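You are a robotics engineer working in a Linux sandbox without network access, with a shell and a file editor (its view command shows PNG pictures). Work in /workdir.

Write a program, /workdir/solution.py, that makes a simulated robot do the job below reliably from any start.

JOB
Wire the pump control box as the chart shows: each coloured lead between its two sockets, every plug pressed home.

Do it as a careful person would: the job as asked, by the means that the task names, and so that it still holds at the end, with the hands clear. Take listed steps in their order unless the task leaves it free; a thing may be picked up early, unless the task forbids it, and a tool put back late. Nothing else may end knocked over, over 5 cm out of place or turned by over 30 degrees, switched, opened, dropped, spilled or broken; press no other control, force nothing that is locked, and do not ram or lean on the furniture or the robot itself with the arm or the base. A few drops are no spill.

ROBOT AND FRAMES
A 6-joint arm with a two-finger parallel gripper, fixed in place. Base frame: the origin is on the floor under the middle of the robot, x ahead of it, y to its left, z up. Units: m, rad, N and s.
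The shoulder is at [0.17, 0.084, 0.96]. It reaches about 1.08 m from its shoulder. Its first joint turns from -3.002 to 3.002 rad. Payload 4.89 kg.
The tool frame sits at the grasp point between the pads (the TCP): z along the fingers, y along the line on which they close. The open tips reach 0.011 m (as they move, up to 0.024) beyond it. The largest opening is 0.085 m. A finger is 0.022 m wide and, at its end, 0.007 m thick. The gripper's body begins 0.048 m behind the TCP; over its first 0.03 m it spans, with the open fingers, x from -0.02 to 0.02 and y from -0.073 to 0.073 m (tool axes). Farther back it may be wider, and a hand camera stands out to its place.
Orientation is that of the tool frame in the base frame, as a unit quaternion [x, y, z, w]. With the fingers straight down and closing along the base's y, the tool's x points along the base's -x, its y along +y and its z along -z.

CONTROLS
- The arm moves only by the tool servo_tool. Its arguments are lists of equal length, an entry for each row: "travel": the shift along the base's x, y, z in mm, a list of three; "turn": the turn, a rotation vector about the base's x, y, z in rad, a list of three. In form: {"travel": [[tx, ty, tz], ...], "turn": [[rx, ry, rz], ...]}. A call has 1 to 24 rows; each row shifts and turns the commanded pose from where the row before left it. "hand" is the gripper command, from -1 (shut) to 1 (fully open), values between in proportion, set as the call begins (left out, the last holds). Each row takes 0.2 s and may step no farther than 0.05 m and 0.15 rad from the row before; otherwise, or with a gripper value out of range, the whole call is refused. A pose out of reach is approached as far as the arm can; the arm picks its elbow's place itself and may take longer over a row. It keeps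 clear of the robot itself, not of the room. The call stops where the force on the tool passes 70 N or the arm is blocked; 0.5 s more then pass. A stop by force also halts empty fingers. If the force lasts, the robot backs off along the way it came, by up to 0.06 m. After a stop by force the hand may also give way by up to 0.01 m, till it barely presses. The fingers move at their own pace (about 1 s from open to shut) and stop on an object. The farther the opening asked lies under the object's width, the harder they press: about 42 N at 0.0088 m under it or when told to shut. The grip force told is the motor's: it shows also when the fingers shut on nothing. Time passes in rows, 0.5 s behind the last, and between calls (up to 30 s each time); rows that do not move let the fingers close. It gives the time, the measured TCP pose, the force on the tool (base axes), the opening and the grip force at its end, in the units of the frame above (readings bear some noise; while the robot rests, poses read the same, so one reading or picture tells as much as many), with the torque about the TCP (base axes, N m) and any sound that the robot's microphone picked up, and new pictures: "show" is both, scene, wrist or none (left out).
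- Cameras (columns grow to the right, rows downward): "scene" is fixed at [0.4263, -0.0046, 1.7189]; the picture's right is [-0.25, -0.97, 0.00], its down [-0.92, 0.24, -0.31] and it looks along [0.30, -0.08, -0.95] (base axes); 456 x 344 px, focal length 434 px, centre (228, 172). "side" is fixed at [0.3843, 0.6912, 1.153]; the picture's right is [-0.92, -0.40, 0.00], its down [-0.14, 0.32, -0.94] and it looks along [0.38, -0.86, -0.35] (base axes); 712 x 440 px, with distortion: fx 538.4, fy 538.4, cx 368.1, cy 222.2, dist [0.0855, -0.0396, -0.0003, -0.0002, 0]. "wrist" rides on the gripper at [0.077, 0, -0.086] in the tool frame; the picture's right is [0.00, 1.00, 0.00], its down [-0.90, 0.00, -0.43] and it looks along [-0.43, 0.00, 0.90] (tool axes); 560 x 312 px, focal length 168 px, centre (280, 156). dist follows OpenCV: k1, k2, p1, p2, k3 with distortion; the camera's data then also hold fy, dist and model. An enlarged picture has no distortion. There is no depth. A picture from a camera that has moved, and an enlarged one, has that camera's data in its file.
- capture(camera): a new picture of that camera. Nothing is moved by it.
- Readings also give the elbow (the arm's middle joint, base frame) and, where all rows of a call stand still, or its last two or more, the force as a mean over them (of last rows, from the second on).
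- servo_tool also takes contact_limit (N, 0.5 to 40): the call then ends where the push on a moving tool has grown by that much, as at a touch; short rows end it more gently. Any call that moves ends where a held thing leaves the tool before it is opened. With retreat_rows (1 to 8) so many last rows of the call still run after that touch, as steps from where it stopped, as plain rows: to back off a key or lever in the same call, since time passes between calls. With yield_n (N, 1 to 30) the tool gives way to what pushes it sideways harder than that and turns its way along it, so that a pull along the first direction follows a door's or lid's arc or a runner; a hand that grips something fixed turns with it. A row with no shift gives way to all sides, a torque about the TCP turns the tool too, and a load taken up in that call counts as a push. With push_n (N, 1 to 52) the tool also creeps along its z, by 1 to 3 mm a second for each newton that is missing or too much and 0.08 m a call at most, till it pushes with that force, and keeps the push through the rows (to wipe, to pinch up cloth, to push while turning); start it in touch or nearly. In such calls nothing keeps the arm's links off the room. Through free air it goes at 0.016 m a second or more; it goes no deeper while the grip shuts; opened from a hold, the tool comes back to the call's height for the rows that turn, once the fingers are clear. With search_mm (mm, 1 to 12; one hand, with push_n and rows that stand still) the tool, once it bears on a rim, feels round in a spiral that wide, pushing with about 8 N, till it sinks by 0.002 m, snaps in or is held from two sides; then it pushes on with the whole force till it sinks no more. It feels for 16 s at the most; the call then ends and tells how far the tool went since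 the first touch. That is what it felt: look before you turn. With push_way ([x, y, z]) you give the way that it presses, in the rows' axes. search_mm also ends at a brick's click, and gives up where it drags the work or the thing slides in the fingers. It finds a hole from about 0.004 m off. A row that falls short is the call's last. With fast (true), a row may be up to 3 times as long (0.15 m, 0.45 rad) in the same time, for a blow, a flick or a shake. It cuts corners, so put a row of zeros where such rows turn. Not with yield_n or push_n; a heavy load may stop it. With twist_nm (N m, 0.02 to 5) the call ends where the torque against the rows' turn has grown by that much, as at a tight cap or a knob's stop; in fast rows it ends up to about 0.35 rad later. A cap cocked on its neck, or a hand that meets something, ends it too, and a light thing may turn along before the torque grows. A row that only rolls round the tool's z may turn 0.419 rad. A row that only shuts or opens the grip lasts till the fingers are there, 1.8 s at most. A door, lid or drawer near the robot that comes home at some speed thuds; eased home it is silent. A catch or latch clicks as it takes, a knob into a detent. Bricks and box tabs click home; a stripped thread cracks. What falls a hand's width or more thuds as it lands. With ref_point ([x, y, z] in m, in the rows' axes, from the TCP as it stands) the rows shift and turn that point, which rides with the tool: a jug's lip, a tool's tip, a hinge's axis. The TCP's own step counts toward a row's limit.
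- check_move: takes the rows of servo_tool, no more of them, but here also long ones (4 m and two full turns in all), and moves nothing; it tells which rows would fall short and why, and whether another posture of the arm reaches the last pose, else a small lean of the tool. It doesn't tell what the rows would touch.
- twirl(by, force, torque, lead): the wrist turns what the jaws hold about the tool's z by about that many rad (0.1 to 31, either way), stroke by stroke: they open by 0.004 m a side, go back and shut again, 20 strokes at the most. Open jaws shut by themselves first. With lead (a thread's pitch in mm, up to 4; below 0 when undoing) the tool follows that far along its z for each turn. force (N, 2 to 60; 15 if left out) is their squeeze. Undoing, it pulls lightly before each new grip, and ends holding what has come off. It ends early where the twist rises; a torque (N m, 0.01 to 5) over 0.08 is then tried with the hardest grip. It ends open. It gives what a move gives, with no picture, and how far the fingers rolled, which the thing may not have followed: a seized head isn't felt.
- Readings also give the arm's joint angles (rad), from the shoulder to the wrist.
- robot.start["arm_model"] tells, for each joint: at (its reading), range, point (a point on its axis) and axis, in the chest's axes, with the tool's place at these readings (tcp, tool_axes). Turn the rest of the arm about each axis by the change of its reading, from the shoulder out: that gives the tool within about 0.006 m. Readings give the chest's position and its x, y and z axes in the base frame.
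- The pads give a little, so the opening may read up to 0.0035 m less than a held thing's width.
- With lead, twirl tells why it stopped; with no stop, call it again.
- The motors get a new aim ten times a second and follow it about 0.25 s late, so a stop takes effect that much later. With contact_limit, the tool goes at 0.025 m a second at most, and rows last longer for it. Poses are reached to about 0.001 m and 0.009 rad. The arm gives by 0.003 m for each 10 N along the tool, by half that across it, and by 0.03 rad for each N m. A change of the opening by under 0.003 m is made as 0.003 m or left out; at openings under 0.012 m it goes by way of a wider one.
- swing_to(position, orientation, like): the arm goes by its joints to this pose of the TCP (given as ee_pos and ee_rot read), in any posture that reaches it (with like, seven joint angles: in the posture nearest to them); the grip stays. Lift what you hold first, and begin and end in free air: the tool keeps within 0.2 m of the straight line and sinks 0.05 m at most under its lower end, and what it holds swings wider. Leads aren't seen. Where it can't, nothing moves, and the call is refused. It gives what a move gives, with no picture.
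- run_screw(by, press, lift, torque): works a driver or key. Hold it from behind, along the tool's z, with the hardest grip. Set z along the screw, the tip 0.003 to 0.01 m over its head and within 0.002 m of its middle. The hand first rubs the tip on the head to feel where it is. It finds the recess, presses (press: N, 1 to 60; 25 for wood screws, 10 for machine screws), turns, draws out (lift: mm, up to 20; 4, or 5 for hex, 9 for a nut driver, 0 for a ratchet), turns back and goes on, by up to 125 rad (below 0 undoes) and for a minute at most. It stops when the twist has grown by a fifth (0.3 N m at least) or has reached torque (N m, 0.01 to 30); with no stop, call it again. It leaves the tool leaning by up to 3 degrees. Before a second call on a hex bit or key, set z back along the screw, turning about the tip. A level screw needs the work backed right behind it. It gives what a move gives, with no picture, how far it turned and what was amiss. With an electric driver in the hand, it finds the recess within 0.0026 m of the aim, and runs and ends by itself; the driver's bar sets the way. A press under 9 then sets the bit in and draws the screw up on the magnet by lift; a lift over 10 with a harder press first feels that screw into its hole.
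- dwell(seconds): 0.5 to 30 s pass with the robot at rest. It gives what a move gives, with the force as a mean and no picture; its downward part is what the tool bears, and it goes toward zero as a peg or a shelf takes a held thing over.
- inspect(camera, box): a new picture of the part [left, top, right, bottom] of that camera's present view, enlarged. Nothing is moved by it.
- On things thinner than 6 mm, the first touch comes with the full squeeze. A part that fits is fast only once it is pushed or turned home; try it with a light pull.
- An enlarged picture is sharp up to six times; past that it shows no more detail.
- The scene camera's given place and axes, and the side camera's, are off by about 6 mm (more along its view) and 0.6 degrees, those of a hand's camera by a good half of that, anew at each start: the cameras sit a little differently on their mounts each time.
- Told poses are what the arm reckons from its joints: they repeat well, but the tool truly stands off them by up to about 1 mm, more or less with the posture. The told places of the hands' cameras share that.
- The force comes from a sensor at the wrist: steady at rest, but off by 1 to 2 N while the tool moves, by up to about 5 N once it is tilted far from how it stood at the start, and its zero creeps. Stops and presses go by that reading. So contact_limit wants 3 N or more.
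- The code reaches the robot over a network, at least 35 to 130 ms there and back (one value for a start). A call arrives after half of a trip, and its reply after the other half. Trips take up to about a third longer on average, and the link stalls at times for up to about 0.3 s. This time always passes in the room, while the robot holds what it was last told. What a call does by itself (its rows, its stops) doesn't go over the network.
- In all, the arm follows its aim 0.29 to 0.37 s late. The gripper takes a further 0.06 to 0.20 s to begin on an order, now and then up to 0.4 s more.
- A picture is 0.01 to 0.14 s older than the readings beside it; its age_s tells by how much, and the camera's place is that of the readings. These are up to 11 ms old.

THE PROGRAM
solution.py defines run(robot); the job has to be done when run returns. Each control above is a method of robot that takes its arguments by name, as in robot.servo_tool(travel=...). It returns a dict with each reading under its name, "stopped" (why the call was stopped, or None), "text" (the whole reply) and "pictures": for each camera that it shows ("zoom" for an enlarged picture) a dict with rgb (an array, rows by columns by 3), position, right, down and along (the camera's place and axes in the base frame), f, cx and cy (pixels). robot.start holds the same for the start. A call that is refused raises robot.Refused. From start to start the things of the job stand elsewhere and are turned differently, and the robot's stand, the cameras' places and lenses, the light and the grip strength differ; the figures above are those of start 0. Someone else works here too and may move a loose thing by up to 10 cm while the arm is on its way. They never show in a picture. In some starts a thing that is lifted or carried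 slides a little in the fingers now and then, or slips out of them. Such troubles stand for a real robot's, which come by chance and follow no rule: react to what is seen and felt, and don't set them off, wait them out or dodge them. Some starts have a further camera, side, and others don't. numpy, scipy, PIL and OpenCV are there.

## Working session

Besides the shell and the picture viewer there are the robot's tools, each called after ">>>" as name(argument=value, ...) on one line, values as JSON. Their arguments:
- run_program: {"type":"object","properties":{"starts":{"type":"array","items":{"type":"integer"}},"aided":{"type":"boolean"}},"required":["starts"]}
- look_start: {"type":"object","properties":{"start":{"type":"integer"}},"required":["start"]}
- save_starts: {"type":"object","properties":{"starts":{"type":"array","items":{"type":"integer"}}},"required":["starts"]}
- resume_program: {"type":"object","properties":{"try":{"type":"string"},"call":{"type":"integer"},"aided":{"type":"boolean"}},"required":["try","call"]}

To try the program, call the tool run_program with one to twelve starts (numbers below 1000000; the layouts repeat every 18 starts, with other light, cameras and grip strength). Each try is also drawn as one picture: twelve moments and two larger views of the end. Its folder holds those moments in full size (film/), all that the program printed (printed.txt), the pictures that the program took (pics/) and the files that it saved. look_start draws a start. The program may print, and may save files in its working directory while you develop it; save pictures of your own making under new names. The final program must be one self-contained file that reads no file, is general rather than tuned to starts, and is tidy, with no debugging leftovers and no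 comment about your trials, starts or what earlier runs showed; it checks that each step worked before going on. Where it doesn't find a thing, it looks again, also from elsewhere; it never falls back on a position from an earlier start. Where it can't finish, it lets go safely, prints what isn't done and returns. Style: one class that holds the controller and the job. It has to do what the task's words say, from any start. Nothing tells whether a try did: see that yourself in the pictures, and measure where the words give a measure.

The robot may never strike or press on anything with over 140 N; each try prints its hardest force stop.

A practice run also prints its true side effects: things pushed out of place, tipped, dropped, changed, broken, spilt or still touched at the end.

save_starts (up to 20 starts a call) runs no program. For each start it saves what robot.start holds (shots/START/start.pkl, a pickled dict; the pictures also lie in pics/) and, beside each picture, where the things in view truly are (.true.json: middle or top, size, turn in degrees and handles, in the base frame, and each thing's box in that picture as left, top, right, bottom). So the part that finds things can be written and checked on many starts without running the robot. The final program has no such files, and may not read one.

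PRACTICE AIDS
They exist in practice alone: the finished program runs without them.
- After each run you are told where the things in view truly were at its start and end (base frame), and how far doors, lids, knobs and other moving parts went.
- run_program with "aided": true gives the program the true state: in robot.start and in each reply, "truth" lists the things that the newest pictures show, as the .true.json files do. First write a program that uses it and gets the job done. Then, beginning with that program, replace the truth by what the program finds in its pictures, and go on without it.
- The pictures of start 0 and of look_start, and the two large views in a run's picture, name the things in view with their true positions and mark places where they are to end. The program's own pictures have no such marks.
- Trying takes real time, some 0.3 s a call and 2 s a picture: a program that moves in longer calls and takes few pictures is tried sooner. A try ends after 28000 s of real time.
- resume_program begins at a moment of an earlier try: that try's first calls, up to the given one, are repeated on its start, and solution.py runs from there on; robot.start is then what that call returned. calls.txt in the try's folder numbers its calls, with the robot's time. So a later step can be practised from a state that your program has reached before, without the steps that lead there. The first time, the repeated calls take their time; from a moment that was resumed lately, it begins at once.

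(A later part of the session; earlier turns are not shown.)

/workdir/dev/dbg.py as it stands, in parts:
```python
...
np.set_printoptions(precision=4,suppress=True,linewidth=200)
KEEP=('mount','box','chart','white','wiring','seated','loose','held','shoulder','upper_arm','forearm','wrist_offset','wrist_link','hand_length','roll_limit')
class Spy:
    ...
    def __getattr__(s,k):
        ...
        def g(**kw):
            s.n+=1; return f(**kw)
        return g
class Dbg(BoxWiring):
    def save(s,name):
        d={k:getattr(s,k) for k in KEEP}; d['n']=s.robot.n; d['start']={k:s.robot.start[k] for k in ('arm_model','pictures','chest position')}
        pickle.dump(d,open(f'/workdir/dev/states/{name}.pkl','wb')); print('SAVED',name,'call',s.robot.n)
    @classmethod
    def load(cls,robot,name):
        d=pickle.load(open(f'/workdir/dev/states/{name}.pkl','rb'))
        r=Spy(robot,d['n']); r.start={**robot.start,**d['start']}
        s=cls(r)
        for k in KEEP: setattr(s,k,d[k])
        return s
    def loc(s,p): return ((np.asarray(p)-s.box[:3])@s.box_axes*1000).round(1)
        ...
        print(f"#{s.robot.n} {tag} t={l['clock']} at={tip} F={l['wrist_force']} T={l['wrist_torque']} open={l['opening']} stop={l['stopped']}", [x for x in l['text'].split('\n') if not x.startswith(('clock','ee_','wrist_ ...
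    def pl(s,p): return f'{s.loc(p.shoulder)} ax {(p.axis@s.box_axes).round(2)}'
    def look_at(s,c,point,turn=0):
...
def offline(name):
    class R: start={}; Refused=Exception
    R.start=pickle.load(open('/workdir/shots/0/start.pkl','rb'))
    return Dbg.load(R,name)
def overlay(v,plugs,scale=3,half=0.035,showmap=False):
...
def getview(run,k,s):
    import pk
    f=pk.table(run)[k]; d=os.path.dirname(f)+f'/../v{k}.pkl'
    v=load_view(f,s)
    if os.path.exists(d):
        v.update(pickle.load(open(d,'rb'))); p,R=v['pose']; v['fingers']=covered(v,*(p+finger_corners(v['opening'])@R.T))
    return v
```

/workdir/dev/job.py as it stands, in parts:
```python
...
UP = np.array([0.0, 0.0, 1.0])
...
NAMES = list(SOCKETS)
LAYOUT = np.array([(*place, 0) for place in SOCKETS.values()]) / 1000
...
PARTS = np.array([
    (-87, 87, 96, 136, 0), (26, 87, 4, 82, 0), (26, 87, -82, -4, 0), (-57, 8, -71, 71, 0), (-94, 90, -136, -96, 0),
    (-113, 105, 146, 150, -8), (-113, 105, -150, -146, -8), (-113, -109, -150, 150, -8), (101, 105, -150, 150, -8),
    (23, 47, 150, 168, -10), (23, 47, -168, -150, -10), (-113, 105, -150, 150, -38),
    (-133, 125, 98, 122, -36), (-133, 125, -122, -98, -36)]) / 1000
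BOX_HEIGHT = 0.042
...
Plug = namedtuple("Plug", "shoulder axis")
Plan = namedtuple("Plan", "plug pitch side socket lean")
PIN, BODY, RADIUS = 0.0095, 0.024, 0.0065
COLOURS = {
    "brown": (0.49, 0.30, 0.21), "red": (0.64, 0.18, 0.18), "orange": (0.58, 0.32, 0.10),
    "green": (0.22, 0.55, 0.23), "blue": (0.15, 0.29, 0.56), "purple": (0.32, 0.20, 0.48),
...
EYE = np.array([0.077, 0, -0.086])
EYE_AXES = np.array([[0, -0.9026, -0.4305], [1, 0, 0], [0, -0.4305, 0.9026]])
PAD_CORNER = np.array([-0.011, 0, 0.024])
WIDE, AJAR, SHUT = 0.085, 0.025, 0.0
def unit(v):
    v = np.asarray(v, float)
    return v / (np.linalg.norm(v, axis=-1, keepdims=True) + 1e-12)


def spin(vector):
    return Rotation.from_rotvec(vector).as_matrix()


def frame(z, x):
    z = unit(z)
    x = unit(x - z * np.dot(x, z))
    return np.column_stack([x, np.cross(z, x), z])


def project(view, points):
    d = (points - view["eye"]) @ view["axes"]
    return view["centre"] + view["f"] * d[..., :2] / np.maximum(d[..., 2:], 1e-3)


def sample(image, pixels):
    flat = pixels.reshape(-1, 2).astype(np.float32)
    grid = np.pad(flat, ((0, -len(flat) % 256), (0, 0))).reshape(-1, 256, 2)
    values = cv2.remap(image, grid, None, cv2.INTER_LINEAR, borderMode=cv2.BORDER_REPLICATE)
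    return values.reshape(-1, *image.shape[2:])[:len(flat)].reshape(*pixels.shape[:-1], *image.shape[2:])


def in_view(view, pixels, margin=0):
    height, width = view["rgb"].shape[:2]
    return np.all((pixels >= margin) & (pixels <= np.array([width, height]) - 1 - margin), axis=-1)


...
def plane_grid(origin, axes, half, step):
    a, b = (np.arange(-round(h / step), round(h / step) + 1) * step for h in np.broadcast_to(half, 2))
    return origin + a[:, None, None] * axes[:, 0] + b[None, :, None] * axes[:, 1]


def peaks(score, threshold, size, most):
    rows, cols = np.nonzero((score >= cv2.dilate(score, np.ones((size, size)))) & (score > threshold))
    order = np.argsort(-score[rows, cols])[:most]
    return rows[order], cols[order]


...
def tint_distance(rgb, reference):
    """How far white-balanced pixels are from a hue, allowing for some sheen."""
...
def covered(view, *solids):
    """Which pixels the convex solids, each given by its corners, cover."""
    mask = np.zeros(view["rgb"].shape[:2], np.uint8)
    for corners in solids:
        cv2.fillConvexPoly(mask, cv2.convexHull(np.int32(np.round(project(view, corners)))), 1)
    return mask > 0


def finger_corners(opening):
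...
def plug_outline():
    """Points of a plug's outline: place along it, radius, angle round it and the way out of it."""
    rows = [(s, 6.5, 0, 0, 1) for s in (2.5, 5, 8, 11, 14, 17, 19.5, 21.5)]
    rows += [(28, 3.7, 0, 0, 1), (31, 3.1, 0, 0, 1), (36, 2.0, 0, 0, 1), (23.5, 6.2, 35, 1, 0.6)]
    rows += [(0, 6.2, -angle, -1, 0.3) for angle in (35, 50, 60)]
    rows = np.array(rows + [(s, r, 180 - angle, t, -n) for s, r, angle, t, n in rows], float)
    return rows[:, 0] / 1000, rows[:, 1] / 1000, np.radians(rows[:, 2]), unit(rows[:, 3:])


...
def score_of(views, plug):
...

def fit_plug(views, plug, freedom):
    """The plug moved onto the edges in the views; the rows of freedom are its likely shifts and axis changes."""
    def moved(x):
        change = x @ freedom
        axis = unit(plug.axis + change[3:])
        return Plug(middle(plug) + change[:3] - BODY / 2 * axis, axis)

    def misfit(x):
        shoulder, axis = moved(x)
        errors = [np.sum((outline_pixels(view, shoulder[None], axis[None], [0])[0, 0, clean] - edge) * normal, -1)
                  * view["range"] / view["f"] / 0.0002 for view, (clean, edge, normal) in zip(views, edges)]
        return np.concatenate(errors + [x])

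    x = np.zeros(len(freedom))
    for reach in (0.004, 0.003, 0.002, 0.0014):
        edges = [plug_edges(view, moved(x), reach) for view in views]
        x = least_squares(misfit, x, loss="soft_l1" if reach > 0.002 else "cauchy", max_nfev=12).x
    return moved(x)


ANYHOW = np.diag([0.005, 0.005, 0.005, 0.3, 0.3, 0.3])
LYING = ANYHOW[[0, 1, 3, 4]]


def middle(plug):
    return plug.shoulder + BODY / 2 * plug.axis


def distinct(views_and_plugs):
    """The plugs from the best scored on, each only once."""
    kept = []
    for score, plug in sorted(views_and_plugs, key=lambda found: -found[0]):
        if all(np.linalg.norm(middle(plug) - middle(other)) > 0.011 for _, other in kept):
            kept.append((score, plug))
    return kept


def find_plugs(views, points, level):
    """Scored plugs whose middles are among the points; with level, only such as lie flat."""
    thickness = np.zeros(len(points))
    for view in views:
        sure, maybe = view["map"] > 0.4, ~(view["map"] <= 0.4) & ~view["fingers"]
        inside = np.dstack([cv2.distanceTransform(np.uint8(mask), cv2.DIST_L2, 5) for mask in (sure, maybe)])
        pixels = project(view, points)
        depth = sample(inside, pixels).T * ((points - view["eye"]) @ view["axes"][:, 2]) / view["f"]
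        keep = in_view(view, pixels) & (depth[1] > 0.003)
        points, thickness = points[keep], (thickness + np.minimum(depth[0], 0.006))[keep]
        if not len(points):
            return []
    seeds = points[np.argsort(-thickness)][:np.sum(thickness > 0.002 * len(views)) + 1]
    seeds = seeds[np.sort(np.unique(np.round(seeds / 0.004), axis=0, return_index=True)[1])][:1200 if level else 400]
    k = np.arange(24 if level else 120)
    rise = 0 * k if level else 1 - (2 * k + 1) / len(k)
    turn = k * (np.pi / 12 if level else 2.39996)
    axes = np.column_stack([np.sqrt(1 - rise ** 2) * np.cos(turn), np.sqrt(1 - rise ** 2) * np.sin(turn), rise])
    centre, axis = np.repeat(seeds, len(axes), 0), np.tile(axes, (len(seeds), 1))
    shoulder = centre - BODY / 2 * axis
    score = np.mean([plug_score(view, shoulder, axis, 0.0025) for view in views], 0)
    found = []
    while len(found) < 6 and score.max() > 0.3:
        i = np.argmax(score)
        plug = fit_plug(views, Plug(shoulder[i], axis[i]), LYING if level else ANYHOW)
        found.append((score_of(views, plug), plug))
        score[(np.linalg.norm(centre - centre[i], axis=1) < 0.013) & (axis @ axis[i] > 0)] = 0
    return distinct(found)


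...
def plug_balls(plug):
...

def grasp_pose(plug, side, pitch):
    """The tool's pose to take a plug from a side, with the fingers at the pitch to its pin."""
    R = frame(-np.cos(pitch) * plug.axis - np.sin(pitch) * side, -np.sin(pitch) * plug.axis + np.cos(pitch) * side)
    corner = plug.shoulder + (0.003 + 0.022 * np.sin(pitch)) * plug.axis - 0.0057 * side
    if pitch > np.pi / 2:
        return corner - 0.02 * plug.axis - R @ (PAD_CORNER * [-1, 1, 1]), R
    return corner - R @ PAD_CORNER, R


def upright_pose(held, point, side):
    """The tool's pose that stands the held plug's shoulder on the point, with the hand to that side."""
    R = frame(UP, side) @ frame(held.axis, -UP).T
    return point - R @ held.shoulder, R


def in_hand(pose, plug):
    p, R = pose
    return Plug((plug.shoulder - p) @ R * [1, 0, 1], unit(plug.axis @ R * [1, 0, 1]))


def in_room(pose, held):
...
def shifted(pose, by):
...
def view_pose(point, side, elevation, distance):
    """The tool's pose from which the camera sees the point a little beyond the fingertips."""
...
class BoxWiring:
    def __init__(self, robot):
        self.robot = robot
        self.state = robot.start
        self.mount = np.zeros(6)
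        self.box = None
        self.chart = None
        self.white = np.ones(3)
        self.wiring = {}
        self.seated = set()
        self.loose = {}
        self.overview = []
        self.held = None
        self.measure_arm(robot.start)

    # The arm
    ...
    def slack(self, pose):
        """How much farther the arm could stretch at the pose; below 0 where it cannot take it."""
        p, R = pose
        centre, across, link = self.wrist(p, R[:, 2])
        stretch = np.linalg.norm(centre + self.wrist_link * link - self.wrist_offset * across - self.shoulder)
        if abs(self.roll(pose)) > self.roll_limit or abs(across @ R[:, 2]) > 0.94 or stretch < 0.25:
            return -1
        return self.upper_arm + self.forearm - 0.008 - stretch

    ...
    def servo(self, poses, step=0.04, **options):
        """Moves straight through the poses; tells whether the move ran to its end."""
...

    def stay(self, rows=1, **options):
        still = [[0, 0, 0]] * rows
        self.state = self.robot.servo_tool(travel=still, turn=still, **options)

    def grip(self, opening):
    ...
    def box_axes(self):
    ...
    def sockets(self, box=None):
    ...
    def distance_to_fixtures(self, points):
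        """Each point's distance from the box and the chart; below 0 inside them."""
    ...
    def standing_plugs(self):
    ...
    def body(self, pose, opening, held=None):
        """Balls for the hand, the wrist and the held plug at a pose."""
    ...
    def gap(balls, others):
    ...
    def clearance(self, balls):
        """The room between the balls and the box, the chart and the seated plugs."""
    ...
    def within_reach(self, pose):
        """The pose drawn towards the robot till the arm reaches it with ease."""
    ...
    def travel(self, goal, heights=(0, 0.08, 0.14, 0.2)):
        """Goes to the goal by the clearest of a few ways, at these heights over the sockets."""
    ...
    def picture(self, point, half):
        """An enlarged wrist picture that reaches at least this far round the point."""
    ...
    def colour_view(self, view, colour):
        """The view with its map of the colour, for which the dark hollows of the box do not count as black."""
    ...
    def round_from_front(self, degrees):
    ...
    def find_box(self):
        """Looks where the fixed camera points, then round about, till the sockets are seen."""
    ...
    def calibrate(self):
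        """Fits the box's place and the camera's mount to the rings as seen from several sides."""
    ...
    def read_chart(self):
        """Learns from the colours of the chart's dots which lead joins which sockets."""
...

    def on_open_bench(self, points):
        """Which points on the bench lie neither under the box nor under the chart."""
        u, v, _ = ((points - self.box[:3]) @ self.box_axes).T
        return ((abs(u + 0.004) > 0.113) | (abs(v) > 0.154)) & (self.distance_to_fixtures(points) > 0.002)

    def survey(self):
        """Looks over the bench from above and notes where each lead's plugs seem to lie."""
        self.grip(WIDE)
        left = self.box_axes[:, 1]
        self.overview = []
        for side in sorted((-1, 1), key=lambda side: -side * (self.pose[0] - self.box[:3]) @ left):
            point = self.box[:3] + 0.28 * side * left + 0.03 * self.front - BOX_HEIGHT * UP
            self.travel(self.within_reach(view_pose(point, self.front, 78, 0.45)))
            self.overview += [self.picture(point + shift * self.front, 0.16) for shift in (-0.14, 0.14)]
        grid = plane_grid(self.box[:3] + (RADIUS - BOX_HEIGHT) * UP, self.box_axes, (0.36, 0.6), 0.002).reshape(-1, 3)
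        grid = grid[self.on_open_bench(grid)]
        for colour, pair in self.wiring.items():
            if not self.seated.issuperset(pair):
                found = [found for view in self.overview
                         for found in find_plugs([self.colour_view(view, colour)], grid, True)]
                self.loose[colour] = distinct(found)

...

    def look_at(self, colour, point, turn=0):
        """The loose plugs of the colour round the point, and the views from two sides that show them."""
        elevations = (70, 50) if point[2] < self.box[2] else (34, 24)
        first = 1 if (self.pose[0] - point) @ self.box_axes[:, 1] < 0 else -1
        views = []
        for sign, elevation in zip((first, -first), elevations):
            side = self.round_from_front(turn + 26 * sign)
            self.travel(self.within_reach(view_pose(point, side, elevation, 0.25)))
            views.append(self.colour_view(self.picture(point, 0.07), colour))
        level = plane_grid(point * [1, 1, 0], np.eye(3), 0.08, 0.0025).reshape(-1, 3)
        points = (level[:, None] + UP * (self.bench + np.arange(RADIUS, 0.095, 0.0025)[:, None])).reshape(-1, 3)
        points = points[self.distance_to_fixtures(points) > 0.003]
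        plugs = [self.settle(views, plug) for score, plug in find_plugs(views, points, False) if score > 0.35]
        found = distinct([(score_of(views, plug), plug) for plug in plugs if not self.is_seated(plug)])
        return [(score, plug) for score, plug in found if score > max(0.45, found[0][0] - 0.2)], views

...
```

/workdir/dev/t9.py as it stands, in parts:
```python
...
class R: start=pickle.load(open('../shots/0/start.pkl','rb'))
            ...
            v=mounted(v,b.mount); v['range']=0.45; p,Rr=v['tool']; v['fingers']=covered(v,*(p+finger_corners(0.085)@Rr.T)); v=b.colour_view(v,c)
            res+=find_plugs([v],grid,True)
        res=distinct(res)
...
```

```bash
cd /workdir/dev; python3 - <<'EOF'
s=open('job.py').read()
s=s.replace('''    rows = [(s, 6.5, 0, 0, 1) for s in (2.5, 5, 8, 11, 14, 17, 19.5, 21.5)]
    rows += [(28, 3.7, 0, 0, 1), (31, 3.1, 0, 0, 1), (36, 2.0, 0, 0, 1), (23.5, 6.2, 35, 1, 0.6)]
''','''    rows = [(s, 6.28 if s < 12 else 6.42, 0, 0, 1) for s in (2.5, 5, 8, 11, 14, 17, 19.5, 21.5)]
    rows += [(28, 3.65, 0, 0, 1), (31, 3.1, 0, 0, 1), (36, 1.9, 0, 0, 1), (23.5, 6.0, 35, 1, 0.6)]
''')
s=s.replace('''def find_plugs(views, points, level):
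    """Scored plugs whose middles are among the points; with level, only such as lie flat."""
''','''def find_plugs(views, points, freedom):
    """Scored plugs whose middles are near the points, fitted with that freedom."""
    level = freedom is LYING
''').replace("LYING if level else ANYHOW)","freedom)").replace("], grid, True)]","], grid, LYING)]").replace("find_plugs(views, points, False)","find_plugs(views, points, ANYHOW)")
s=s.replace('''LYING = ANYHOW[[0, 1, 3, 4]]
''','''LYING = ANYHOW[[0, 1, 3, 4]]
FAR_OR_NEAR = np.diag([0.03, 0.03, 0.03, 0.3, 0.3, 0.3])
''')
s=s.replace('''                  * view["range"] / view["f"] / 0.0002 for''','''                  * np.linalg.norm(shoulder - view["eye"]) / view["f"] / 0.0002 for''')
s=s.replace('''def distinct(views_and_plugs):''','''def distinct(found):''').replace("sorted(views_and_plugs, key=lambda found: -found[0])","sorted(found, key=lambda scored: -scored[0])")
open('job.py','w').write(s)
EOF
sed -i 's/grid,True/grid,LYING/' t9.py; python3 t12.py | cut -c1-200 | sed 's/np.float64//g'
cat > t13.py <<'EOF'
from dbg import *
s=offline('012_start12_black')
ims=[]
for c,k in (('red',36),('brown',71),('orange',103),('blue',130),('purple',167),('green',195)):
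    v=getview('012',k,s); R=v['told'][1]@EYE_AXES.T; p=v['told'][0]-R@EYE; v['range']=0.17
    v['fingers']=covered(v,*(p+finger_corners(0.012)@R.T)); v=s.colour_view(v,c)
    held=Plug(p+R@[0.003,0,0.034],UP); t0=time.time()
    pts=middle(held)+np.stack(np.meshgrid(*(np.arange(a,b,0.004) for a,b in ((-.1,.1),(-.13,.13),(-.16,.02)))),-1).reshape(-1,3)
    pts=pts[np.linalg.norm(project(v,pts)-project(v,middle(held)),axis=1)*0.14/v['f']>0.012]
    F=find_plugs([v],pts,FAR_OR_NEAR)
    print(c,[(round(sc,2),((q.shoulder-PIN*q.axis-held.shoulder+PIN*UP)@s.box_axes*1000).round(),q.axis.round(2)) for sc,q in F[:3]],round(time.time()-t0,1))
    ims.append(overlay(v,[q for _,q in F[:1]] or [held],scale=2,half=0.03))
cv2.imwrite('m1.png',np.hstack(ims))
EOF
python3 t13.py | sed 's/np.float32//g;s/array//g'
```

```text
red [ -0.5 248.8 -36.5] ax [0.14 0.99 0.01] [ -0.9 248.9 -35.5] ax [0.14 0.99 0.  ] single depth err [(6.1), (4.8), (1.8)] 0.52
red [ 41.2 242.6 -36.7] ax [0.13 0.99 0.03] [ 40.5 242.8 -35.5] ax [0.14 0.99 0.  ] single depth err [(7.4), (4.2), (0.6)] 1.0
brown [ 99.6 246.2 -36.4] ax [0.3  0.95 0.  ] [ 99.3 246.2 -35.5] ax [0.3  0.95 0.  ] single depth err [(2.0), (4.2), (0.3)] 0.98
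brown [139.6 233.4 -36.4] ax [0.29 0.96 0.02] [139.2 233.5 -35.5] ax [0.3  0.95 0.  ] single depth err [(1.5), (-21.0), (-25.3)] 0.47
orange [  -4.3 -181.5  -36. ] ax [-0.03 -1.    0.01] [  -4.5 -181.5  -35.5] ax [-0.03 -1.    0.  ] single depth err [(2.8), (-1.7), (1.1)] 0.82
orange [  37.9 -182.4  -36.4] ax [-0.04 -1.    0.02] [  37.2 -182.5  -35.5] ax [-0.02 -1.    0.  ] single depth err [(4.9), (-2.4), (87.0)] 0.34
purple [-167.4 -230.2  -36.2] ax [-0.6  -0.8   0.06] [-167.6 -230.1  -35.5] ax [-0.58 -0.81  0.  ] single depth err [(1.5), (-2.7), (1.3)] 0.3
purple [-133.2 -254.8  -36.3] ax [-0.61 -0.79  0.08] [-133.5 -254.4  -35.5] ax [-0.58 -0.81  0.  ] single depth err [(2.1), (-0.3), (-0.3)] 1.0
green [-152.5  265.7  -36.6] ax [-0.61  0.79  0.06] [-152.8  265.6  -35.5] ax [-0.6  0.8  0. ] single depth err [(2.7), (0.7), (-0.6)] 1.0
green [-118.8  290.7  -36.5] ax [-0.62  0.78  0.06] [-119.1  290.5  -35.5] ax [-0.6  0.8  0. ] single depth err [(1.4), (0.5), (0.5)] 0.22
[-0.01 -0.03 -0.    0.   -0.01 -0.02 -0.06  0.03 -0.01 -0.02 -0.04 -0.12 -0.03  0.07  0.02]
[0.22 0.23 0.25 0.25 0.27 0.28 0.27 0.3  0.29 0.29 0.33 0.28 0.26 0.22 0.37]
[0.98 0.96 0.98 0.98 0.98 0.98 0.98 0.98 1.   0.98 1.   1.   1.   1.   1.  ]
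red [((0.85), ([  3.,  15., -22.]), ([0.79, 0.46, 0.4 ])), ((0.77), ([ 25.,  21., -26.]), ([-0.78, -0.01,  0.63])), ((0.62), ([-20.,  16.,   4.]), ([ 0.87,  0.09, -0.49]))] 1.1
brown [((0.97), ([ 22., -26., -35.]), ([-0.1 , -0.25,  0.96]))] 1.0
orange [((0.81), ([ 97.,  19., -82.]), ([ 0.12, -0.06,  0.99])), ((0.54), ([ 83.,  18., -45.]), ([-0.98, -0.12,  0.14])), ((0.49), ([ 52.,  16., -40.]), ([ 0.85,  0.07, -0.52]))] 0.6
blue [((1.0), ([ 13., -29., -37.]), ([-0.03, -0.21,  0.98]))] 0.9
purple [((1.0), ([-20.,  -5., -64.]), ([-0.31, -0.21,  0.93]))] 0.8
green [((0.73), ([   1.,  146., -116.]), ([-0.76, -0.54,  0.35])), ((0.69), ([-31., 117., -84.]), ([ 0.53,  0.52, -0.68])), ((0.56), ([-23., 114., -83.]), ([-0.57, -0.5 ,  0.65]))] 0.5
```

View /workdir/dev/m1.png

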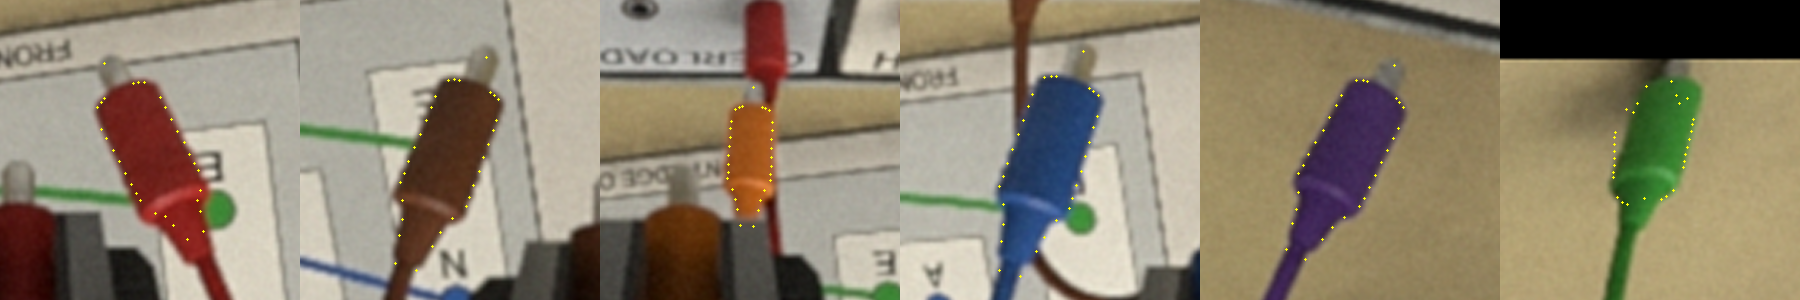

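```bash
cd /workdir/dev; python3 - <<'EOF'
s=open('job.py').read()

# search kinds
a=s.index('ANYHOW ='); b=s.index('def middle(')
s=s[:a]+'''def directions(count, lowest):
    """Directions spread evenly over the sphere, down to the given height on it."""
    k = np.arange(count)
    rise = 1 - (1 - lowest) * (k + 0.5) / count
    return np.column_stack([np.sqrt(1 - rise ** 2) * np.cos(2.39996 * k), np.sqrt(1 - rise ** 2) * np.sin(2.39996 * k), rise])


# How a plug may be placed: the axes worth trying, and its likely shifts and axis changes from there.
Placing = namedtuple("Placing", "axes freedom")
ANYHOW = Placing(directions(130, -0.6), np.diag([0.005, 0.005, 0.005, 0.3, 0.3, 0.3]))
LYING = Placing(spin(np.outer(np.arange(24) * np.pi / 12, UP))[:, :, 0], ANYHOW.freedom[[0, 1, 3, 4]])
HANGING = Placing(directions(24, 0.75), np.diag([0.03, 0.03, 0.03, 0.1, 0.1, 0.1]))


'''+s[b:]
s=s.replace('''def fit_plug(views, plug, freedom):
    """The plug moved onto the edges in the views; the rows of freedom are its likely shifts and axis changes."""
    def moved(x):
        change = x @ freedom''','''def fit_plug(views, plug, placing):
    """The plug moved so that its outline lies on the edges in the views."""
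    def moved(x):
        change = x @ placing.freedom''').replace("np.zeros(len(freedom))","np.zeros(len(placing.freedom))")
s=s.replace('''def find_plugs(views, points, freedom):
    """Scored plugs whose middles are near the points, fitted with that freedom."""
    level = freedom is LYING
''','''def find_plugs(views, points, placing):
    """Scored plugs whose middles are near the points, the best first."""
''')
a=s.index('    seeds = seeds[np.sort'); b=s.index('    shoulder = centre - BODY')
s=s[:a]+'''    seeds = seeds[np.sort(np.unique(np.round(seeds / 0.004), axis=0, return_index=True)[1])][:45000 // len(placing.axes)]
    centre, axis = np.repeat(seeds, len(placing.axes), 0), np.tile(placing.axes, (len(seeds), 1))
'''+s[b:]
s=s.replace("Plug(shoulder[i], axis[i]), freedom)","Plug(shoulder[i], axis[i]), placing)")
s=s.replace('''def peaks(''','''def block_of_points(low, high, step):
    return np.stack(np.meshgrid(*(np.arange(a, b, step) for a, b in zip(low, high))), -1).reshape(-1, 3)


def peaks(''')

a=s.index('def grasp_pose'); b=s.index('def upright_pose')
s=s[:a]+'''def grasp_pose(grasp):
    """The tool's pose for a grasp, with the pads' foremost corner the grasp's depth beyond the plug's axis."""
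    (shoulder, axis), pitch = grasp.plug, np.radians(grasp.pitch)
    side = frame(axis, grasp.side)[:, 0]
    R = frame(-np.cos(pitch) * axis - np.sin(pitch) * side, -np.sin(pitch) * axis + np.cos(pitch) * side)
    corner = shoulder + (0.003 + 0.022 * np.sin(pitch)) * axis - (grasp.depth + 0.022 * min(0, np.cos(pitch))) * side
    return corner - R @ PAD_CORNER, R


def way_off(side):
    """The way on which the hand comes to a plug and leaves it."""
    return unit(side + 0.4 * UP)


'''+s[b:]
s=s.replace('''Plan = namedtuple("Plan", "plug pitch side socket lean")
''','''# A grasp: the side of the plug that the hand is on, and the angle in degrees from the fingers to the pin.
Grasp = namedtuple("Grasp", "plug side pitch depth")
''')
s=s.replace("or stretch < 0.25:","or stretch < 0.17:")
s=s.replace('''        self.held = None
        self.measure_arm''','''        self.held = None
        self.tried = []
        self.measure_arm''')

a=s.index('    def on_open_bench')
s=s[:a]+'''    def over_box(self, points):
        u, v, _ = ((points - self.box[:3]) @ self.box_axes).T
        return (abs(u + 0.004) < 0.113) & (abs(v) < 0.154)

    def survey(self):
        """Looks over the bench and the box from above and notes where each lead's plugs seem to lie."""
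        self.grip(WIDE)
        left = self.box_axes[:, 1] * (1 if (self.pose[0] - self.box[:3]) @ self.box_axes[:, 1] > 0 else -1)
        self.overview = []
        for aside, shifts in ((0.3, (-0.14, 0.14)), (0, (0.04,)), (-0.3, (-0.14, 0.14))):
            point = self.box[:3] + aside * left + 0.03 * self.front - BOX_HEIGHT * UP
            self.travel(self.within_reach(view_pose(point, self.front, 78, 0.45)))
            self.overview += [self.picture(point + shift * self.front, 0.16) for shift in shifts]
        grid = plane_grid(self.box[:3] + (RADIUS - BOX_HEIGHT) * UP, self.box_axes, (0.36, 0.6), 0.002).reshape(-1, 3)
        grid[self.over_box(grid)] += BOX_HEIGHT * UP
        grid = grid[self.distance_to_fixtures(grid) > 0.002]
        for colour, pair in self.wiring.items():
            if not self.seated.issuperset(pair):
                found = [scored for view in self.overview
                         for scored in find_plugs([self.colour_view(view, colour)], grid, LYING)]
                self.loose[colour] = [(score, plug) for score, plug in distinct(found) if not self.is_seated(plug, 0.02)]

    def bare(self, points):
        """Which points the last survey showed as bare bench."""
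        bare = np.zeros(len(points), bool)
        images = [cv2.blur(view["rgb"], (3, 3)) / np.float32(self.white / self.white.mean()) for view in self.overview]
        bench = np.median(np.concatenate([image[::8, ::8].reshape(-1, 3) for image in images]), 0)
        for view, image in zip(self.overview, images):
            alike = (tint_distance(image, bench / bench.sum()) < 0.035) & (image.mean(-1) > 0.5 * bench.mean())
            pixels = project(view, points)
            bare |= in_view(view, pixels) & (sample(cv2.erode(np.uint8(alike), np.ones((9, 9))), pixels) > 0)
        return bare

    def is_seated(self, plug, within=0.008):
        gaps = np.linalg.norm(self.sockets()[list(self.seated)] + BODY / 2 * UP - middle(plug), axis=1)
        return any(gaps < within)

    def settle(self, views, plug):
        """The plug fitted to the views, and laid flat on the bench if that fits about as well."""
        plug = fit_plug(views, plug, ANYHOW)
        if middle(plug)[2] < self.bench + RADIUS + 0.005 and abs(plug.axis[2]) < 0.4:
            flat = Plug(np.r_[plug.shoulder[:2], self.bench + RADIUS], unit(plug.axis * [1, 1, 0]))
            flat = fit_plug(views, flat, LYING)
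            if score_of(views, flat) > score_of(views, plug) - 0.06:
                return flat
        return plug

    def look_from(self, point, turn, elevation, half):
        """A picture of the point from about that side and height, steeper where the arm has no room."""
        for steeper, distance in ((0, 0.25), (10, 0.25), (20, 0.27), (30, 0.32)):
            pose = view_pose(point, self.round_from_front(turn), min(elevation + steeper, 79), distance)
            pose = self.within_reach(pose)
            if self.clearance(self.body(pose, self.state["opening"])) > 0.02 and self.travel(pose):
                break
        return self.picture(point, half)

    def look_at(self, colour, point, steeper=0):
        """The loose plugs of the colour round the point, and the views from two sides that show them."""
        elevations = np.array((70, 50) if point[2] < self.box[2] else (38, 26)) + steeper
        turn = 26 if (self.pose[0] - point) @ self.box_axes[:, 1] < 0 else -26
        views = [self.colour_view(self.look_from(point, sign * turn, elevation, 0.07), colour)
                 for sign, elevation in zip((1, -1), elevations)]
        points = block_of_points(np.r_[point[:2] - 0.08, self.bench + RADIUS], np.r_[point[:2] + 0.08, self.bench + 0.1], 0.003)
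        points = points[self.distance_to_fixtures(points) > 0.003]
        plugs = [self.settle(views, plug) for score, plug in find_plugs(views, points, ANYHOW) if score > 0.35]
        found = distinct([(score_of(views, plug), plug) for plug in plugs if not self.is_seated(plug)
                          and middle(plug)[2] > self.bench + 0.003 and self.distance_to_fixtures(middle(plug)[None]) > 0.003])
        return [(score, plug) for score, plug in found if score > max(0.45, found[0][0] - 0.25)], views

    def locate(self, colour, most):
        """The lead's loose plugs, sought where they were last seen and then all over the bench."""
        for fresh in (False, True):
            if fresh:
                self.survey()
            guesses, looked = [middle(plug) for _, plug in self.loose.get(colour, [])], []
            for guess in guesses[:4 if fresh else 1]:
                point = np.mean([other for other in guesses[:2] + [guess] if np.linalg.norm(other - guess) < 0.06], 0)
                if any(np.linalg.norm(point - other) < 0.04 for other in looked):
                    continue
                looked.append(point)
                for steeper in (0, 24) if point[2] > self.box[2] else (0,):
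                    found, views = self.look_at(colour, point, steeper)
                    if found:
                        self.loose[colour] = found[:most]
                        return [plug for _, plug in found[:most]], views
        return [], []

    def partner(self, colour):
        """The lead's other plug as it hangs or stands beside the held one, or None."""
        held = middle(in_room(self.pose, self.held))
        view = self.colour_view(self.picture(held - 0.05 * UP, 0.13), colour)
        points = held + block_of_points((-0.14, -0.14, -0.24), (0.14, 0.14, 0.03), 0.004)
        beside = np.linalg.norm(np.cross(unit(points - view["eye"]), held - view["eye"]), axis=1) > 0.012
        for _, guess in find_plugs([view], points[beside & (points[:, 2] > self.bench)], HANGING)[:2]:
            if self.is_seated(guess, 0.02):
                continue
            close = self.colour_view(self.picture(middle(guess), 0.025), colour)
            sight = unit(middle(guess) - close["eye"])
            points = middle(guess) + block_of_points((-0.006, -0.006, -0.06), (0.007, 0.007, 0.06), 0.003) @ frame(sight, UP).T
            for score, plug in find_plugs([close], points, HANGING)[:1]:
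                if score > 0.5:
                    return plug
        return None

    # Planning

    def grasps(self, plug, pitches, depths=(0.0057,)):
        """The clear ways to take the plug, each with its cost."""
        others = [plug_balls(other) for found in self.loose.values() for score, other in found[:2]
                  if score > 0.65 and np.linalg.norm(middle(other) - middle(plug)) > 0.01]
        others, arches = np.vstack(others + [np.zeros((0, 4))]), self.arches()
        top = frame(plug.axis, UP + 0.001 * self.front)[:, 0]
        for pitch, depth, turn in product(pitches, depths, range(-180, 180, 10)):
            grasp = Grasp(plug, spin(plug.axis * np.radians(turn)) @ top, pitch, depth)
            poses = [shifted(grasp_pose(grasp), back * way_off(grasp.side)) for back in (0, 0.01, 0.02, 0.035)]
            slack = min(self.slack(poses[0]), self.slack(poses[-1]))
            if slack < 0:
                continue
            balls = np.vstack([self.body(pose, AJAR) for pose in poses])
            if (balls[:, 2] - balls[:, 3]).min() < self.bench - 0.0005:
                continue
            room = min(self.clearance(balls), self.gap(balls, others))
            if room > 0.0008:
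                cost = abs(pitch - pitches[0]) / 20 + (depths[0] - depth) / 0.002 + 2 * self.times_tried(poses[0][0], 0.006)
                yield cost + shortfall(room, 0.006) + shortfall(slack, 0.02) + shortfall(self.gap(balls, arches), 0.012), grasp

    def times_tried(self, points, within):
        return sum(np.linalg.norm(points - tried, axis=-1) < within for tried in self.tried)

    def insertions(self, socket, held):
        """The clear ways to seat the held plug in the socket: cost, the hand's lean and the tool's axes."""
        arches = self.arches()
        for turn in range(-105, 106, 15):
            lean = self.round_from_front(turn)
            pose = upright_pose(held, self.sockets()[socket], lean)
            slack = min(self.slack(pose), self.slack(shifted(pose, 0.1 * UP)))
            balls = np.vstack([self.body(shifted(pose, back * way_off(lean)), AJAR) for back in (0, 0.02, 0.04)])
            room = self.gap(balls, self.standing_plugs())
            if slack > 0.005 and room > 0.002 and self.clearance(balls) > 0.001:
                cost = abs(turn) / 150 + shortfall(room, 0.008) + shortfall(slack, 0.04)
                yield cost + 2 * shortfall(self.gap(balls, arches), 0.012), lean, pose[1]

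    def standing_room(self, long):
        """Spots where a hanging plug can be stood, and their cost: on the blocks or, for a long lead, the bench."""
        spots = plane_grid(self.box[:3], self.box_axes, (0.165, 0.135), 0.003).reshape(-1, 3)
        u, v, _ = ((spots - self.box[:3]) @ self.box_axes).T[..., None]
        front, back, right, left, _ = PARTS[:5].T
        margin = np.minimum(np.minimum(u - front, back - u), np.minimum(v - right, left - v)).max(1)
        if long:
            spots = spots - BOX_HEIGHT * UP
            margin = self.distance_to_fixtures(spots) - 0.025
        spots, cost = spots[margin > 0.008], shortfall(margin[margin > 0.008], 0.019) * 6
        things = np.vstack([self.arches(), self.standing_plugs()])
        if len(things):
            cost += 8 * shortfall(np.linalg.norm(spots[:, None, :2] - things[:, :2], axis=-1).min(1), 0.036)
        return spots, cost + 3 * self.times_tried(spots, 0.02)

    def first_endings(self, held, pair, hang):
        """Cost, socket, lean and the spot for the partner, whose tip hangs so from the held one's in tool axes."""
        drop = hang @ -held.axis
        long = drop > 0.115
        spots, room = self.standing_room(long)
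        for socket, target in (pair, pair[::-1]):
            offsets = (spots - self.sockets()[socket]) * [1, 1, 0]
            usual = room + np.linalg.norm(spots - self.sockets()[target], axis=1) / 0.06
            usual += 8 * shortfall(np.linalg.norm(offsets, axis=1), 0.042)
            for cost, lean, R in self.insertions(socket, held):
                rest = 0.11 * unit(R @ hang * [1, 1, 0]) if long else SPREAD * np.sign(hang[1]) * R[:, 1]
                costs = usual + np.sum((offsets - rest) ** 2, 1) / (0.018 + 0.3 * drop) ** 2
                costs += 6 * np.maximum(0, unit(offsets) @ lean + 0.5 * long)
                yield cost + 0.5 * costs.min(), socket, lean, spots[np.argmin(costs)]

    def second_endings(self, held, socket, first):
        """Cost and lean for a lead's second plug; a far stretched cable is kept off the fingers."""
        span = self.sockets()[first] - self.sockets()[socket]
        for cost, lean, _ in self.insertions(socket, held):
            yield cost + (1 + unit(span) @ lean) * (np.linalg.norm(span) / 0.2) ** 2, lean

    def choose_grasp(self, plugs, pair):
        """The best grasp that lets a plug be seated straight away, or None."""
        options, endings = [], {}
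        socket, first = sorted(pair, key=self.seated.__contains__)
        for plug in plugs:
            for cost, grasp in self.grasps(plug, (35, 45)):
                pose = grasp_pose(grasp)
                hand = np.sign(sum((other.shoulder - plug.shoulder) @ pose[1][:, 1] for other in plugs))
                if (grasp.pitch, hand) not in endings:
                    held = in_hand(pose, plug)
                    hang = 0.03 * (np.array([0, hand, 0]) - held.axis)
                    endings[grasp.pitch, hand] = list(self.second_endings(held, socket, first) if first in self.seated else
                                                      ((end[0], end[2]) for end in self.first_endings(held, pair, hang)))
                options += [(cost + ending + twist(grasp, lean), grasp) for ending, lean in endings[grasp.pitch, hand]]
        return cheapest(options)

    def places(self, long):
        """Plugs laid flat on bare bench where the lead has room and can be taken well, each with its cost."""
        now = in_room(self.pose, self.held)
        spots = plane_grid(self.box[:3] + (RADIUS - BOX_HEIGHT) * UP, self.box_axes, (0.2, 0.46), 0.02).reshape(-1, 3)
        footprint = block_of_points((-0.02, -0.05, 0), (0.17 if long else 0.12, 0.051, 0.001), 0.01)
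        for axis in LYING.axes[::2]:
            points = spots[:, None] + footprint @ frame(UP, axis).T - RADIUS * UP
            taken = 1 - self.bare(points.reshape(-1, 3)).reshape(len(spots), -1).mean(1)
            for spot, share in zip(spots[taken < 0.2], taken[taken < 0.2]):
                plug = Plug(spot, axis)
                poses = grasp_pose(Grasp(plug, UP, 35, 0.0057)), laid_pose(self.held, plug, now)
                if all(self.slack(shifted(pose, 0.05 * UP)) > 0.04 and self.clearance(self.body(pose, AJAR)) > 0.012
                       for pose in poses):
                    yield 40 * share + np.linalg.norm(spot - now.shoulder) / 0.2 + 0.5 * (1 - axis @ now.axis), plug

    # Handling

    def holds(self):
        return 0.009 < self.state["opening"] < 0.0155

    def take(self, colour, grasp, views):
        """Grips the plug, if a last look finds it still there."""
        pose, way = grasp_pose(grasp), way_off(grasp.side)
        if not self.travel(shifted(pose, 0.035 * way)):
            self.tried.append(pose[0])
            return False
        self.grip(AJAR)
        view = self.colour_view(self.picture(middle(grasp.plug), 0.03), colour)
        plug = self.settle(views + [view], grasp.plug)
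        if score_of([view], plug) < 0.35:
            return False
        pose = grasp_pose(grasp._replace(plug=plug))
        if self.servo([shifted(pose, 0.01 * way)], contact_limit=6):
            self.servo([pose], contact_limit=5)
        if np.linalg.norm(self.pose[0] - pose[0]) < 0.0025:
            held = in_hand(self.pose, plug)
            self.grip(SHUT)
            if self.holds():
                self.held = held
                return True
        self.tried.append(pose[0])
        self.let_go(grasp.side)
        return False

    def let_go(self, side):
        self.grip(AJAR)
        self.held = None
        self.servo([self.within_reach(shifted(self.pose, 0.045 * way_off(side)))], contact_limit=5)

    def lift(self, height):
        return self.servo([shifted(self.pose, 0.012 * UP), self.within_reach(shifted(self.pose, height * UP))]) and self.holds()

    def lay_down(self, colour):
        """Lays the held lead on a free part of the bench."""
        plug = cheapest(self.places(False))
        if plug is not None and self.lift(0.08):
            pose = laid_pose(self.held, plug, in_room(self.pose, self.held))
            self.travel(self.within_reach(shifted(pose, 0.1 * UP + 0.05 * plug.axis)), (0.1, 0.16, 0.22))
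            self.servo([shifted(pose, 0.012 * UP)], 0.02)
            self.servo([pose], contact_limit=4)
            self.loose[colour] = [(1, plug)]
        self.let_go(UP)

    def seat(self, socket, lean):
        """Feels the held plug into the socket and presses it home."""
        over = upright_pose(self.held, self.sockets()[socket] + (PIN + 0.004) * UP, lean)
        for reach, force in ((5, 22), (6, 26), (9, 28)):
            self.servo([over], 0.015, contact_limit=8)
            if not self.holds():
                return False
            self.stay(push_n=force, push_way=[0, 0, -1], search_mm=reach)
            if "snap" in self.state["text"]:
                self.seated.add(socket)
                return True
            self.servo([shifted(self.pose, (over[0] - self.pose[0]) * UP + 0.004 * UP)])
        return False

    def seat_first(self, colour):
        """Carries the lead to the box, stands its hanging plug on a flat spot and seats the held one."""
        pair = self.wiring[colour]
        hover = self.sockets()[list(pair)].mean(0)
        hover += (0.15 - (hover - self.box[:3]) @ self.front) * self.front + 0.2 * UP
        if not (self.lift(0.07) and self.travel(upright_pose(self.held, hover, self.front), (0.16, 0.2, 0.24)) and self.holds()):
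            return False
        held, partner = in_room(self.pose, self.held), self.partner(colour)
        hang = (tip(partner) - tip(held) if partner else 0.06 * (-self.front - UP)) @ self.pose[1]
        ending = cheapest((cost, rest) for cost, *rest in self.first_endings(self.held, pair, hang))
        if ending is None:
            return False
        socket, lean, spot = ending
        R = upright_pose(self.held, spot, lean)[1]
        touching = upright_pose(self.held, spot - R @ hang + PIN * UP, lean)
        lowest = self.box[2] + PIN + 0.008 - in_room(touching, self.held).shoulder[2]
        self.travel(shifted(touching, (self.box[2] - spot[2] + 0.06) * UP), (0, 0.2, 0.24))
        self.servo([shifted(touching, max(-0.01, lowest) * UP)], 0.015)
        self.tried.append(spot)
        self.loose[colour] = [(0, Plug(spot + PIN * UP, UP))]
        self.travel(upright_pose(self.held, self.sockets()[socket] + 0.022 * UP, lean), (0,))
        if not (self.holds() and self.seat(socket, lean)):
            return False
        self.let_go(lean)
        return True

    def seat_second(self, colour, grasp):
        socket, first = sorted(self.wiring[colour], key=self.seated.__contains__)
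        lean = cheapest((cost + twist(grasp, lean), lean) for cost, lean in self.second_endings(self.held, socket, first))
        if lean is None or not self.lift(0.014):
            return False
        goal = upright_pose(self.held, self.sockets()[socket] + 0.022 * UP, lean)
        if not (self.travel(goal, (0, 0.05, 0.08)) and self.holds() and self.seat(socket, lean)):
            return False
        self.let_go(lean)
        return True

    def wire(self, colour):
        pair, self.tried = self.wiring[colour], []
        for _ in range(10):
            seated = self.seated.intersection(pair)
            if len(seated) == 2:
                self.loose.pop(colour, None)
                return
            plugs, views = self.locate(colour, 2 - len(seated))
            grasp = self.choose_grasp(plugs, pair)
            if grasp is not None:
                if self.take(colour, grasp, views):
                    if not (self.seat_second(colour, grasp) if seated else self.seat_first(colour)):
                        self.let_go(self.front)
            elif seated:
                self.seated -= seated
                self.loose[colour] = [(0, Plug(self.sockets()[seated.pop()], UP))]
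            elif plugs:
                grasp = cheapest(option for plug in plugs for option in self.grasps(plug, (75, 90, 60, 105, 120), (0.0057, 0.003)))
                if grasp is None:
                    return
                if self.take(colour, grasp, views):
                    self.lay_down(colour)

    def work(self):
        self.find_box()
        self.read_chart()
        self.calibrate()
        self.survey()
        for colour in sorted(self.wiring, key=lambda colour: -LAYOUT[list(self.wiring[colour]), 0].sum()):
            self.wire(colour)
'''
s=s.replace('''def in_hand(''','''def laid_pose(held, plug, now):
    """The tool's pose that brings the held plug from how it is now to the given one, with the hand above it."""
    R = frame(plug.axis, UP) @ frame(held.axis, -UP).T
    return plug.shoulder - R @ held.shoulder, R


def twist(grasp, lean):
    """The cost of turning a standing plug about its axis between the grasp and the socket."""
    return 0.6 * (1 - grasp.side @ lean) * abs(grasp.plug.axis[2])


def shortfall(value, wanted):
    return np.maximum(0, 1 - value / wanted)


def cheapest(options):
    """Of pairs of cost and choice, the choice that costs least; None if there is none."""
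    return min(options, key=lambda option: option[0], default=(0, None))[1]


def in_hand(''').replace("laid_pose(held, plug, now)","laid_pose(held, plug)").replace("laid_pose(self.held, plug, now)","laid_pose(self.held, plug)").replace("laid_pose(self.held, plug, in_room(self.pose, self.held))","laid_pose(self.held, plug)").replace("that brings the held plug from how it is now to the given one, with the hand above it","that lays the held plug as the given one, with the hand above it")
s=s.replace('''def distinct(''','''def tip(plug):
    return plug.shoulder - PIN * plug.axis


def distinct(''')
s=s.replace("PIN, BODY, RADIUS = 0.0095, 0.024, 0.0065\n","PIN, BODY, RADIUS = 0.0095, 0.024, 0.0065\nSPREAD = 0.042  # between the plugs of a lead at rest\n")
open('job.py','w').write(s)

s=open('dbg.py').read()
a=s.index('    def look_at'); b=s.index('    def stay')
s=s[:a]+'''    def ang(s,v): return round(np.degrees(np.arctan2(-(v@s.box_axes)[1],-(v@s.box_axes)[0])))
    def look_at(s,c,point,*a):
        found,views=super().look_at(c,point,*a); print(f'#{s.robot.n} look',c,s.loc(point).round(),[f'{sc:.2f} {s.pl(p)}' for sc,p in found]); return found,views
    def survey(s):
        super().survey(); print(f'#{s.robot.n} survey',' '.join(c+':'+','.join(f'{sc:.2f}' for sc,p in f[:3]) for c,f in s.loose.items()))
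    def take(s,c,g,v):
        r=super().take(c,g,v); print(f'#{s.robot.n}  take',r,s.loc(g.plug.shoulder).round(),g.pitch,s.ang(g.side),g.depth,s.state['opening']); return r
    def partner(s,c):
        h=super().partner(c); print(f'#{s.robot.n}  partner',h and (((tip(h)-tip(in_room(s.pose,s.held)))@s.box_axes*1000).round(),(h.axis@s.box_axes).round(2)),[s.loc(t['centre'])-s.loc(middle(h)) for t in s.robot.last.get('truth',[]) if h and t['name']==c+' plug']); return h
    def seat(s,k,lean):
        print('  seat',NAMES[k],s.ang(lean),'spot',s.tried and s.loc(s.tried[-1])); return super().seat(k,lean)
    def lay_down(s,c):
        t0=time.process_time(); super().lay_down(c); print(f'#{s.robot.n}  laid',s.pl(s.loose[c][0][1]),round(time.process_time()-t0,1))
'''+s[b:]
s=s.replace("s.n+=1; return f(**kw)","s.n+=1; s.last=f(**kw); return s.last")
s=s.replace("return f'{s.loc(p.shoulder)} ax {(p.axis@s.box_axes).round(2)}'","return '(%.0f %.0f %.0f|%.2f %.2f %.2f)'%(*s.loc(p.shoulder),*(p.axis@s.box_axes))")
s=s.replace("'held','shoulder'","'held','overview','shoulder'").replace("print('SAVED',name,'call',s.robot.n)","print('==',name,'call',s.robot.n)").replace("for k in KEEP: setattr(s,k,d[k])","for k in KEEP: setattr(s,k,d.get(k))")
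s=s.replace("d={k:getattr(s,k) for k in KEEP};","d={k:getattr(s,k) for k in KEEP}; d['overview']=[dict(v,rgb=v['rgb'].astype(np.uint8)) for v in s.overview];")
open('dbg.py','w').write(s)
EOF
python3 -c "import job"; df -h /workdir | tail -1
```

```text
/dev/vda        252G  2.1G   80G   3% /
```

>>> run_program(starts=[1], aided=true)

```text
start 1: the program ran to its end; ended at 709 s after 381 calls; force stops 0; side effects: none; picture: runs/013_start1/film.png
truly, at the start (base frame, m): brown lead middle [0.83, 0.42, 0.743]; brown plug middle [0.834, 0.356, 0.746], turned -15.0 degrees; brown plug middle [0.794, 0.367, 0.746], turned -15.0 degrees; red lead middle [0.794, 0.313, 0.743]; red plug middle [0.812, 0.252, 0.746], turned -3.0 degrees; red plug middle [0.77, 0.254, 0.746], turned -3.0 degrees; blue lead middle [0.655, 0.42, 0.743]; blue plug middle [0.69, 0.364, 0.746], turned 13.0 degrees; blue plug middle [0.649, 0.354, 0.746], turned 14.0 degrees; green lead middle [0.558, 0.349, 0.742]; green plug middle [0.619, 0.276, 0.746], turned 27.0 degrees; green plug middle [0.581, 0.257, 0.746], turned 27.0 degrees; black lead middle [0.842, -0.21, 0.743]; black plug middle [0.865, -0.151, 0.746], turned -1.0 degrees; black plug middle [0.823, -0.15, 0.746], turned -2.0 degrees; orange lead middle [0.707, -0.207, 0.743]
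truly, at the end (base frame, m): brown lead middle [0.774, 0.168, 0.854]; brown plug middle [0.773, 0.142, 0.794], turned -155.0 degrees; brown plug middle [0.77, 0.196, 0.794], turned -158.0 degrees; red lead middle [0.775, 0.08, 0.854]; red plug middle [0.773, 0.056, 0.794], turned -158.0 degrees; red plug middle [0.772, 0.104, 0.794], turned -156.0 degrees; blue lead middle [0.71, 0.16, 0.855]; blue plug middle [0.693, 0.126, 0.794], turned -157.0 degrees; blue plug middle [0.715, 0.196, 0.794], turned -173.0 degrees; green lead middle [0.665, 0.074, 0.836]; green plug middle [0.659, 0.196, 0.794], turned -177.0 degrees; green plug middle [0.652, -0.035, 0.795], turned 100.0 degrees; black lead middle [0.78, -0.01, 0.853]; black plug middle [0.773, 0.018, 0.794], turned 22.0 degrees; black plug middle [0.778, -0.036, 0.794], turned 22.0 degrees; orange lead middle [0.718, -0.001, 0.857]
0.012
#250  partner None []
  seat motor MAIN 0 spot [-15. -12.   0.]
#255  press 459.4 [ -25.  -116.     0.2] ['went: [-0.0007, 0.0002, -0.0084]', 'heard: snap']
#261 look purple [-15. -12.  22.] ['0.82 (-29 -23 6|0.73 -0.57 0.37)']
#265 look purple [ -26. -116.   12.] ['0.99 (-26 -116 0|-0.04 -0.00 1.00)']
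#270  take True [ -26. -116.    0.] 35 86 0.0057 0.0125
#271    servo err 0.3 t=484.0 at=[ -25.6 -116.1   70.6] F=[-0.1, -2.2, 1.6] T=[0.07, -0.03, 0.0] open=0.0125 stop=None ['heard: pop']
#274  partner None []
  seat motor MAIN 90 spot [ -69. -117.    0.]
#279  press 501.1 [ -24.9 -115.4    0.5] ['went: [0.0003, -0.0012, -0.008]', 'heard: snap']
#285 look purple [ -69. -117.   22.] ['0.90 (-26 -176 -26|0.53 0.65 0.55)']
#290  take True [ -26. -176.  -26.] 45 97 0.0057 0.0128
  seat capacitor B 0 spot [ -69. -117.    0.]
#294  press 534.5 [-24.   -0.3  -0.2] ['went: [-0.0016, -0.0005, -0.0106]', 'heard: snap']
DONE purple True 538.3
== 013_start1_green call 296
#300 look green [-127.  184.  -36.] ['0.99 (-134 167 -36|-0.46 0.89 0.00)', '0.99 (-97 185 -36|-0.45 0.89 0.00)']
#305  take True [-134.  167.  -36.] 35 27 0.0057 0.012
#310  partner None []
  seat mains E -75 spot [ 24. 117.   0.]
#315  press 576.1 [-60.6 115.3   0.8] ['went: [0.0, 0.0013, -0.0084]', 'heard: snap']
#321 look green [ 24. 117.  22.] []
#325 look green [ 24. 117.  22.] []
#334 survey green:0.78,0.52,0.46
#338 look green [-64.  82.   6.] ['0.91 (-86 75 -28|0.60 0.43 0.67)']
#342 look green [-61. 116.  12.] ['0.93 (-61 116 0|-0.04 -0.00 1.00)', '0.90 (-86 76 -28|0.58 0.43 0.69)']
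#348  take True [-61. 116.   0.] 35 4 0.0057 0.0128
#349    servo err 0.8 t=624.5 at=[-61.3 116.   71.1] F=[-0.5, -0.3, 0.3] T=[-0.01, -0.04, -0.01] open=0.0128 stop=None ['heard: pop']
#353  partner None []
  seat motor E -15 spot [-39. -51.   0.]
#358  press 651.5 [ -66.4 -117.3    3.5] ['went: [0.0008, -0.0025, -0.0038]']
#361  press 671.3 [ -65.  -116.5    2.1] ['went: [0.0013, -0.0004, -0.0035]']
#362    servo err 5.7 t=672.2 at=[ -63.  -111.9   14.2] F=[-0.3, -0.2, 0.0] T=[-0.03, -0.03, -0.01] open=0.012 stop=None []
#364  press 677.6 [ -66.2 -116.6   -1.6] ['went: [-0.0001, 0.0003, -0.0076]', 'heard: snap']
#370 look green [-39. -51.  22.] ['0.73 (-85 -35 -29|0.52 -0.52 0.68)']
#375  take True [-85. -35. -29.] 45 -30 0.0057 0.0128
  seat mains E -60 spot [-39. -51.   0.]
#379  press 705.6 [-59.5 113.9  -0.7] ['went: [-0.0004, 0.0019, -0.011]', 'heard: snap']
DONE green True 709.4
455.59574699401855
```

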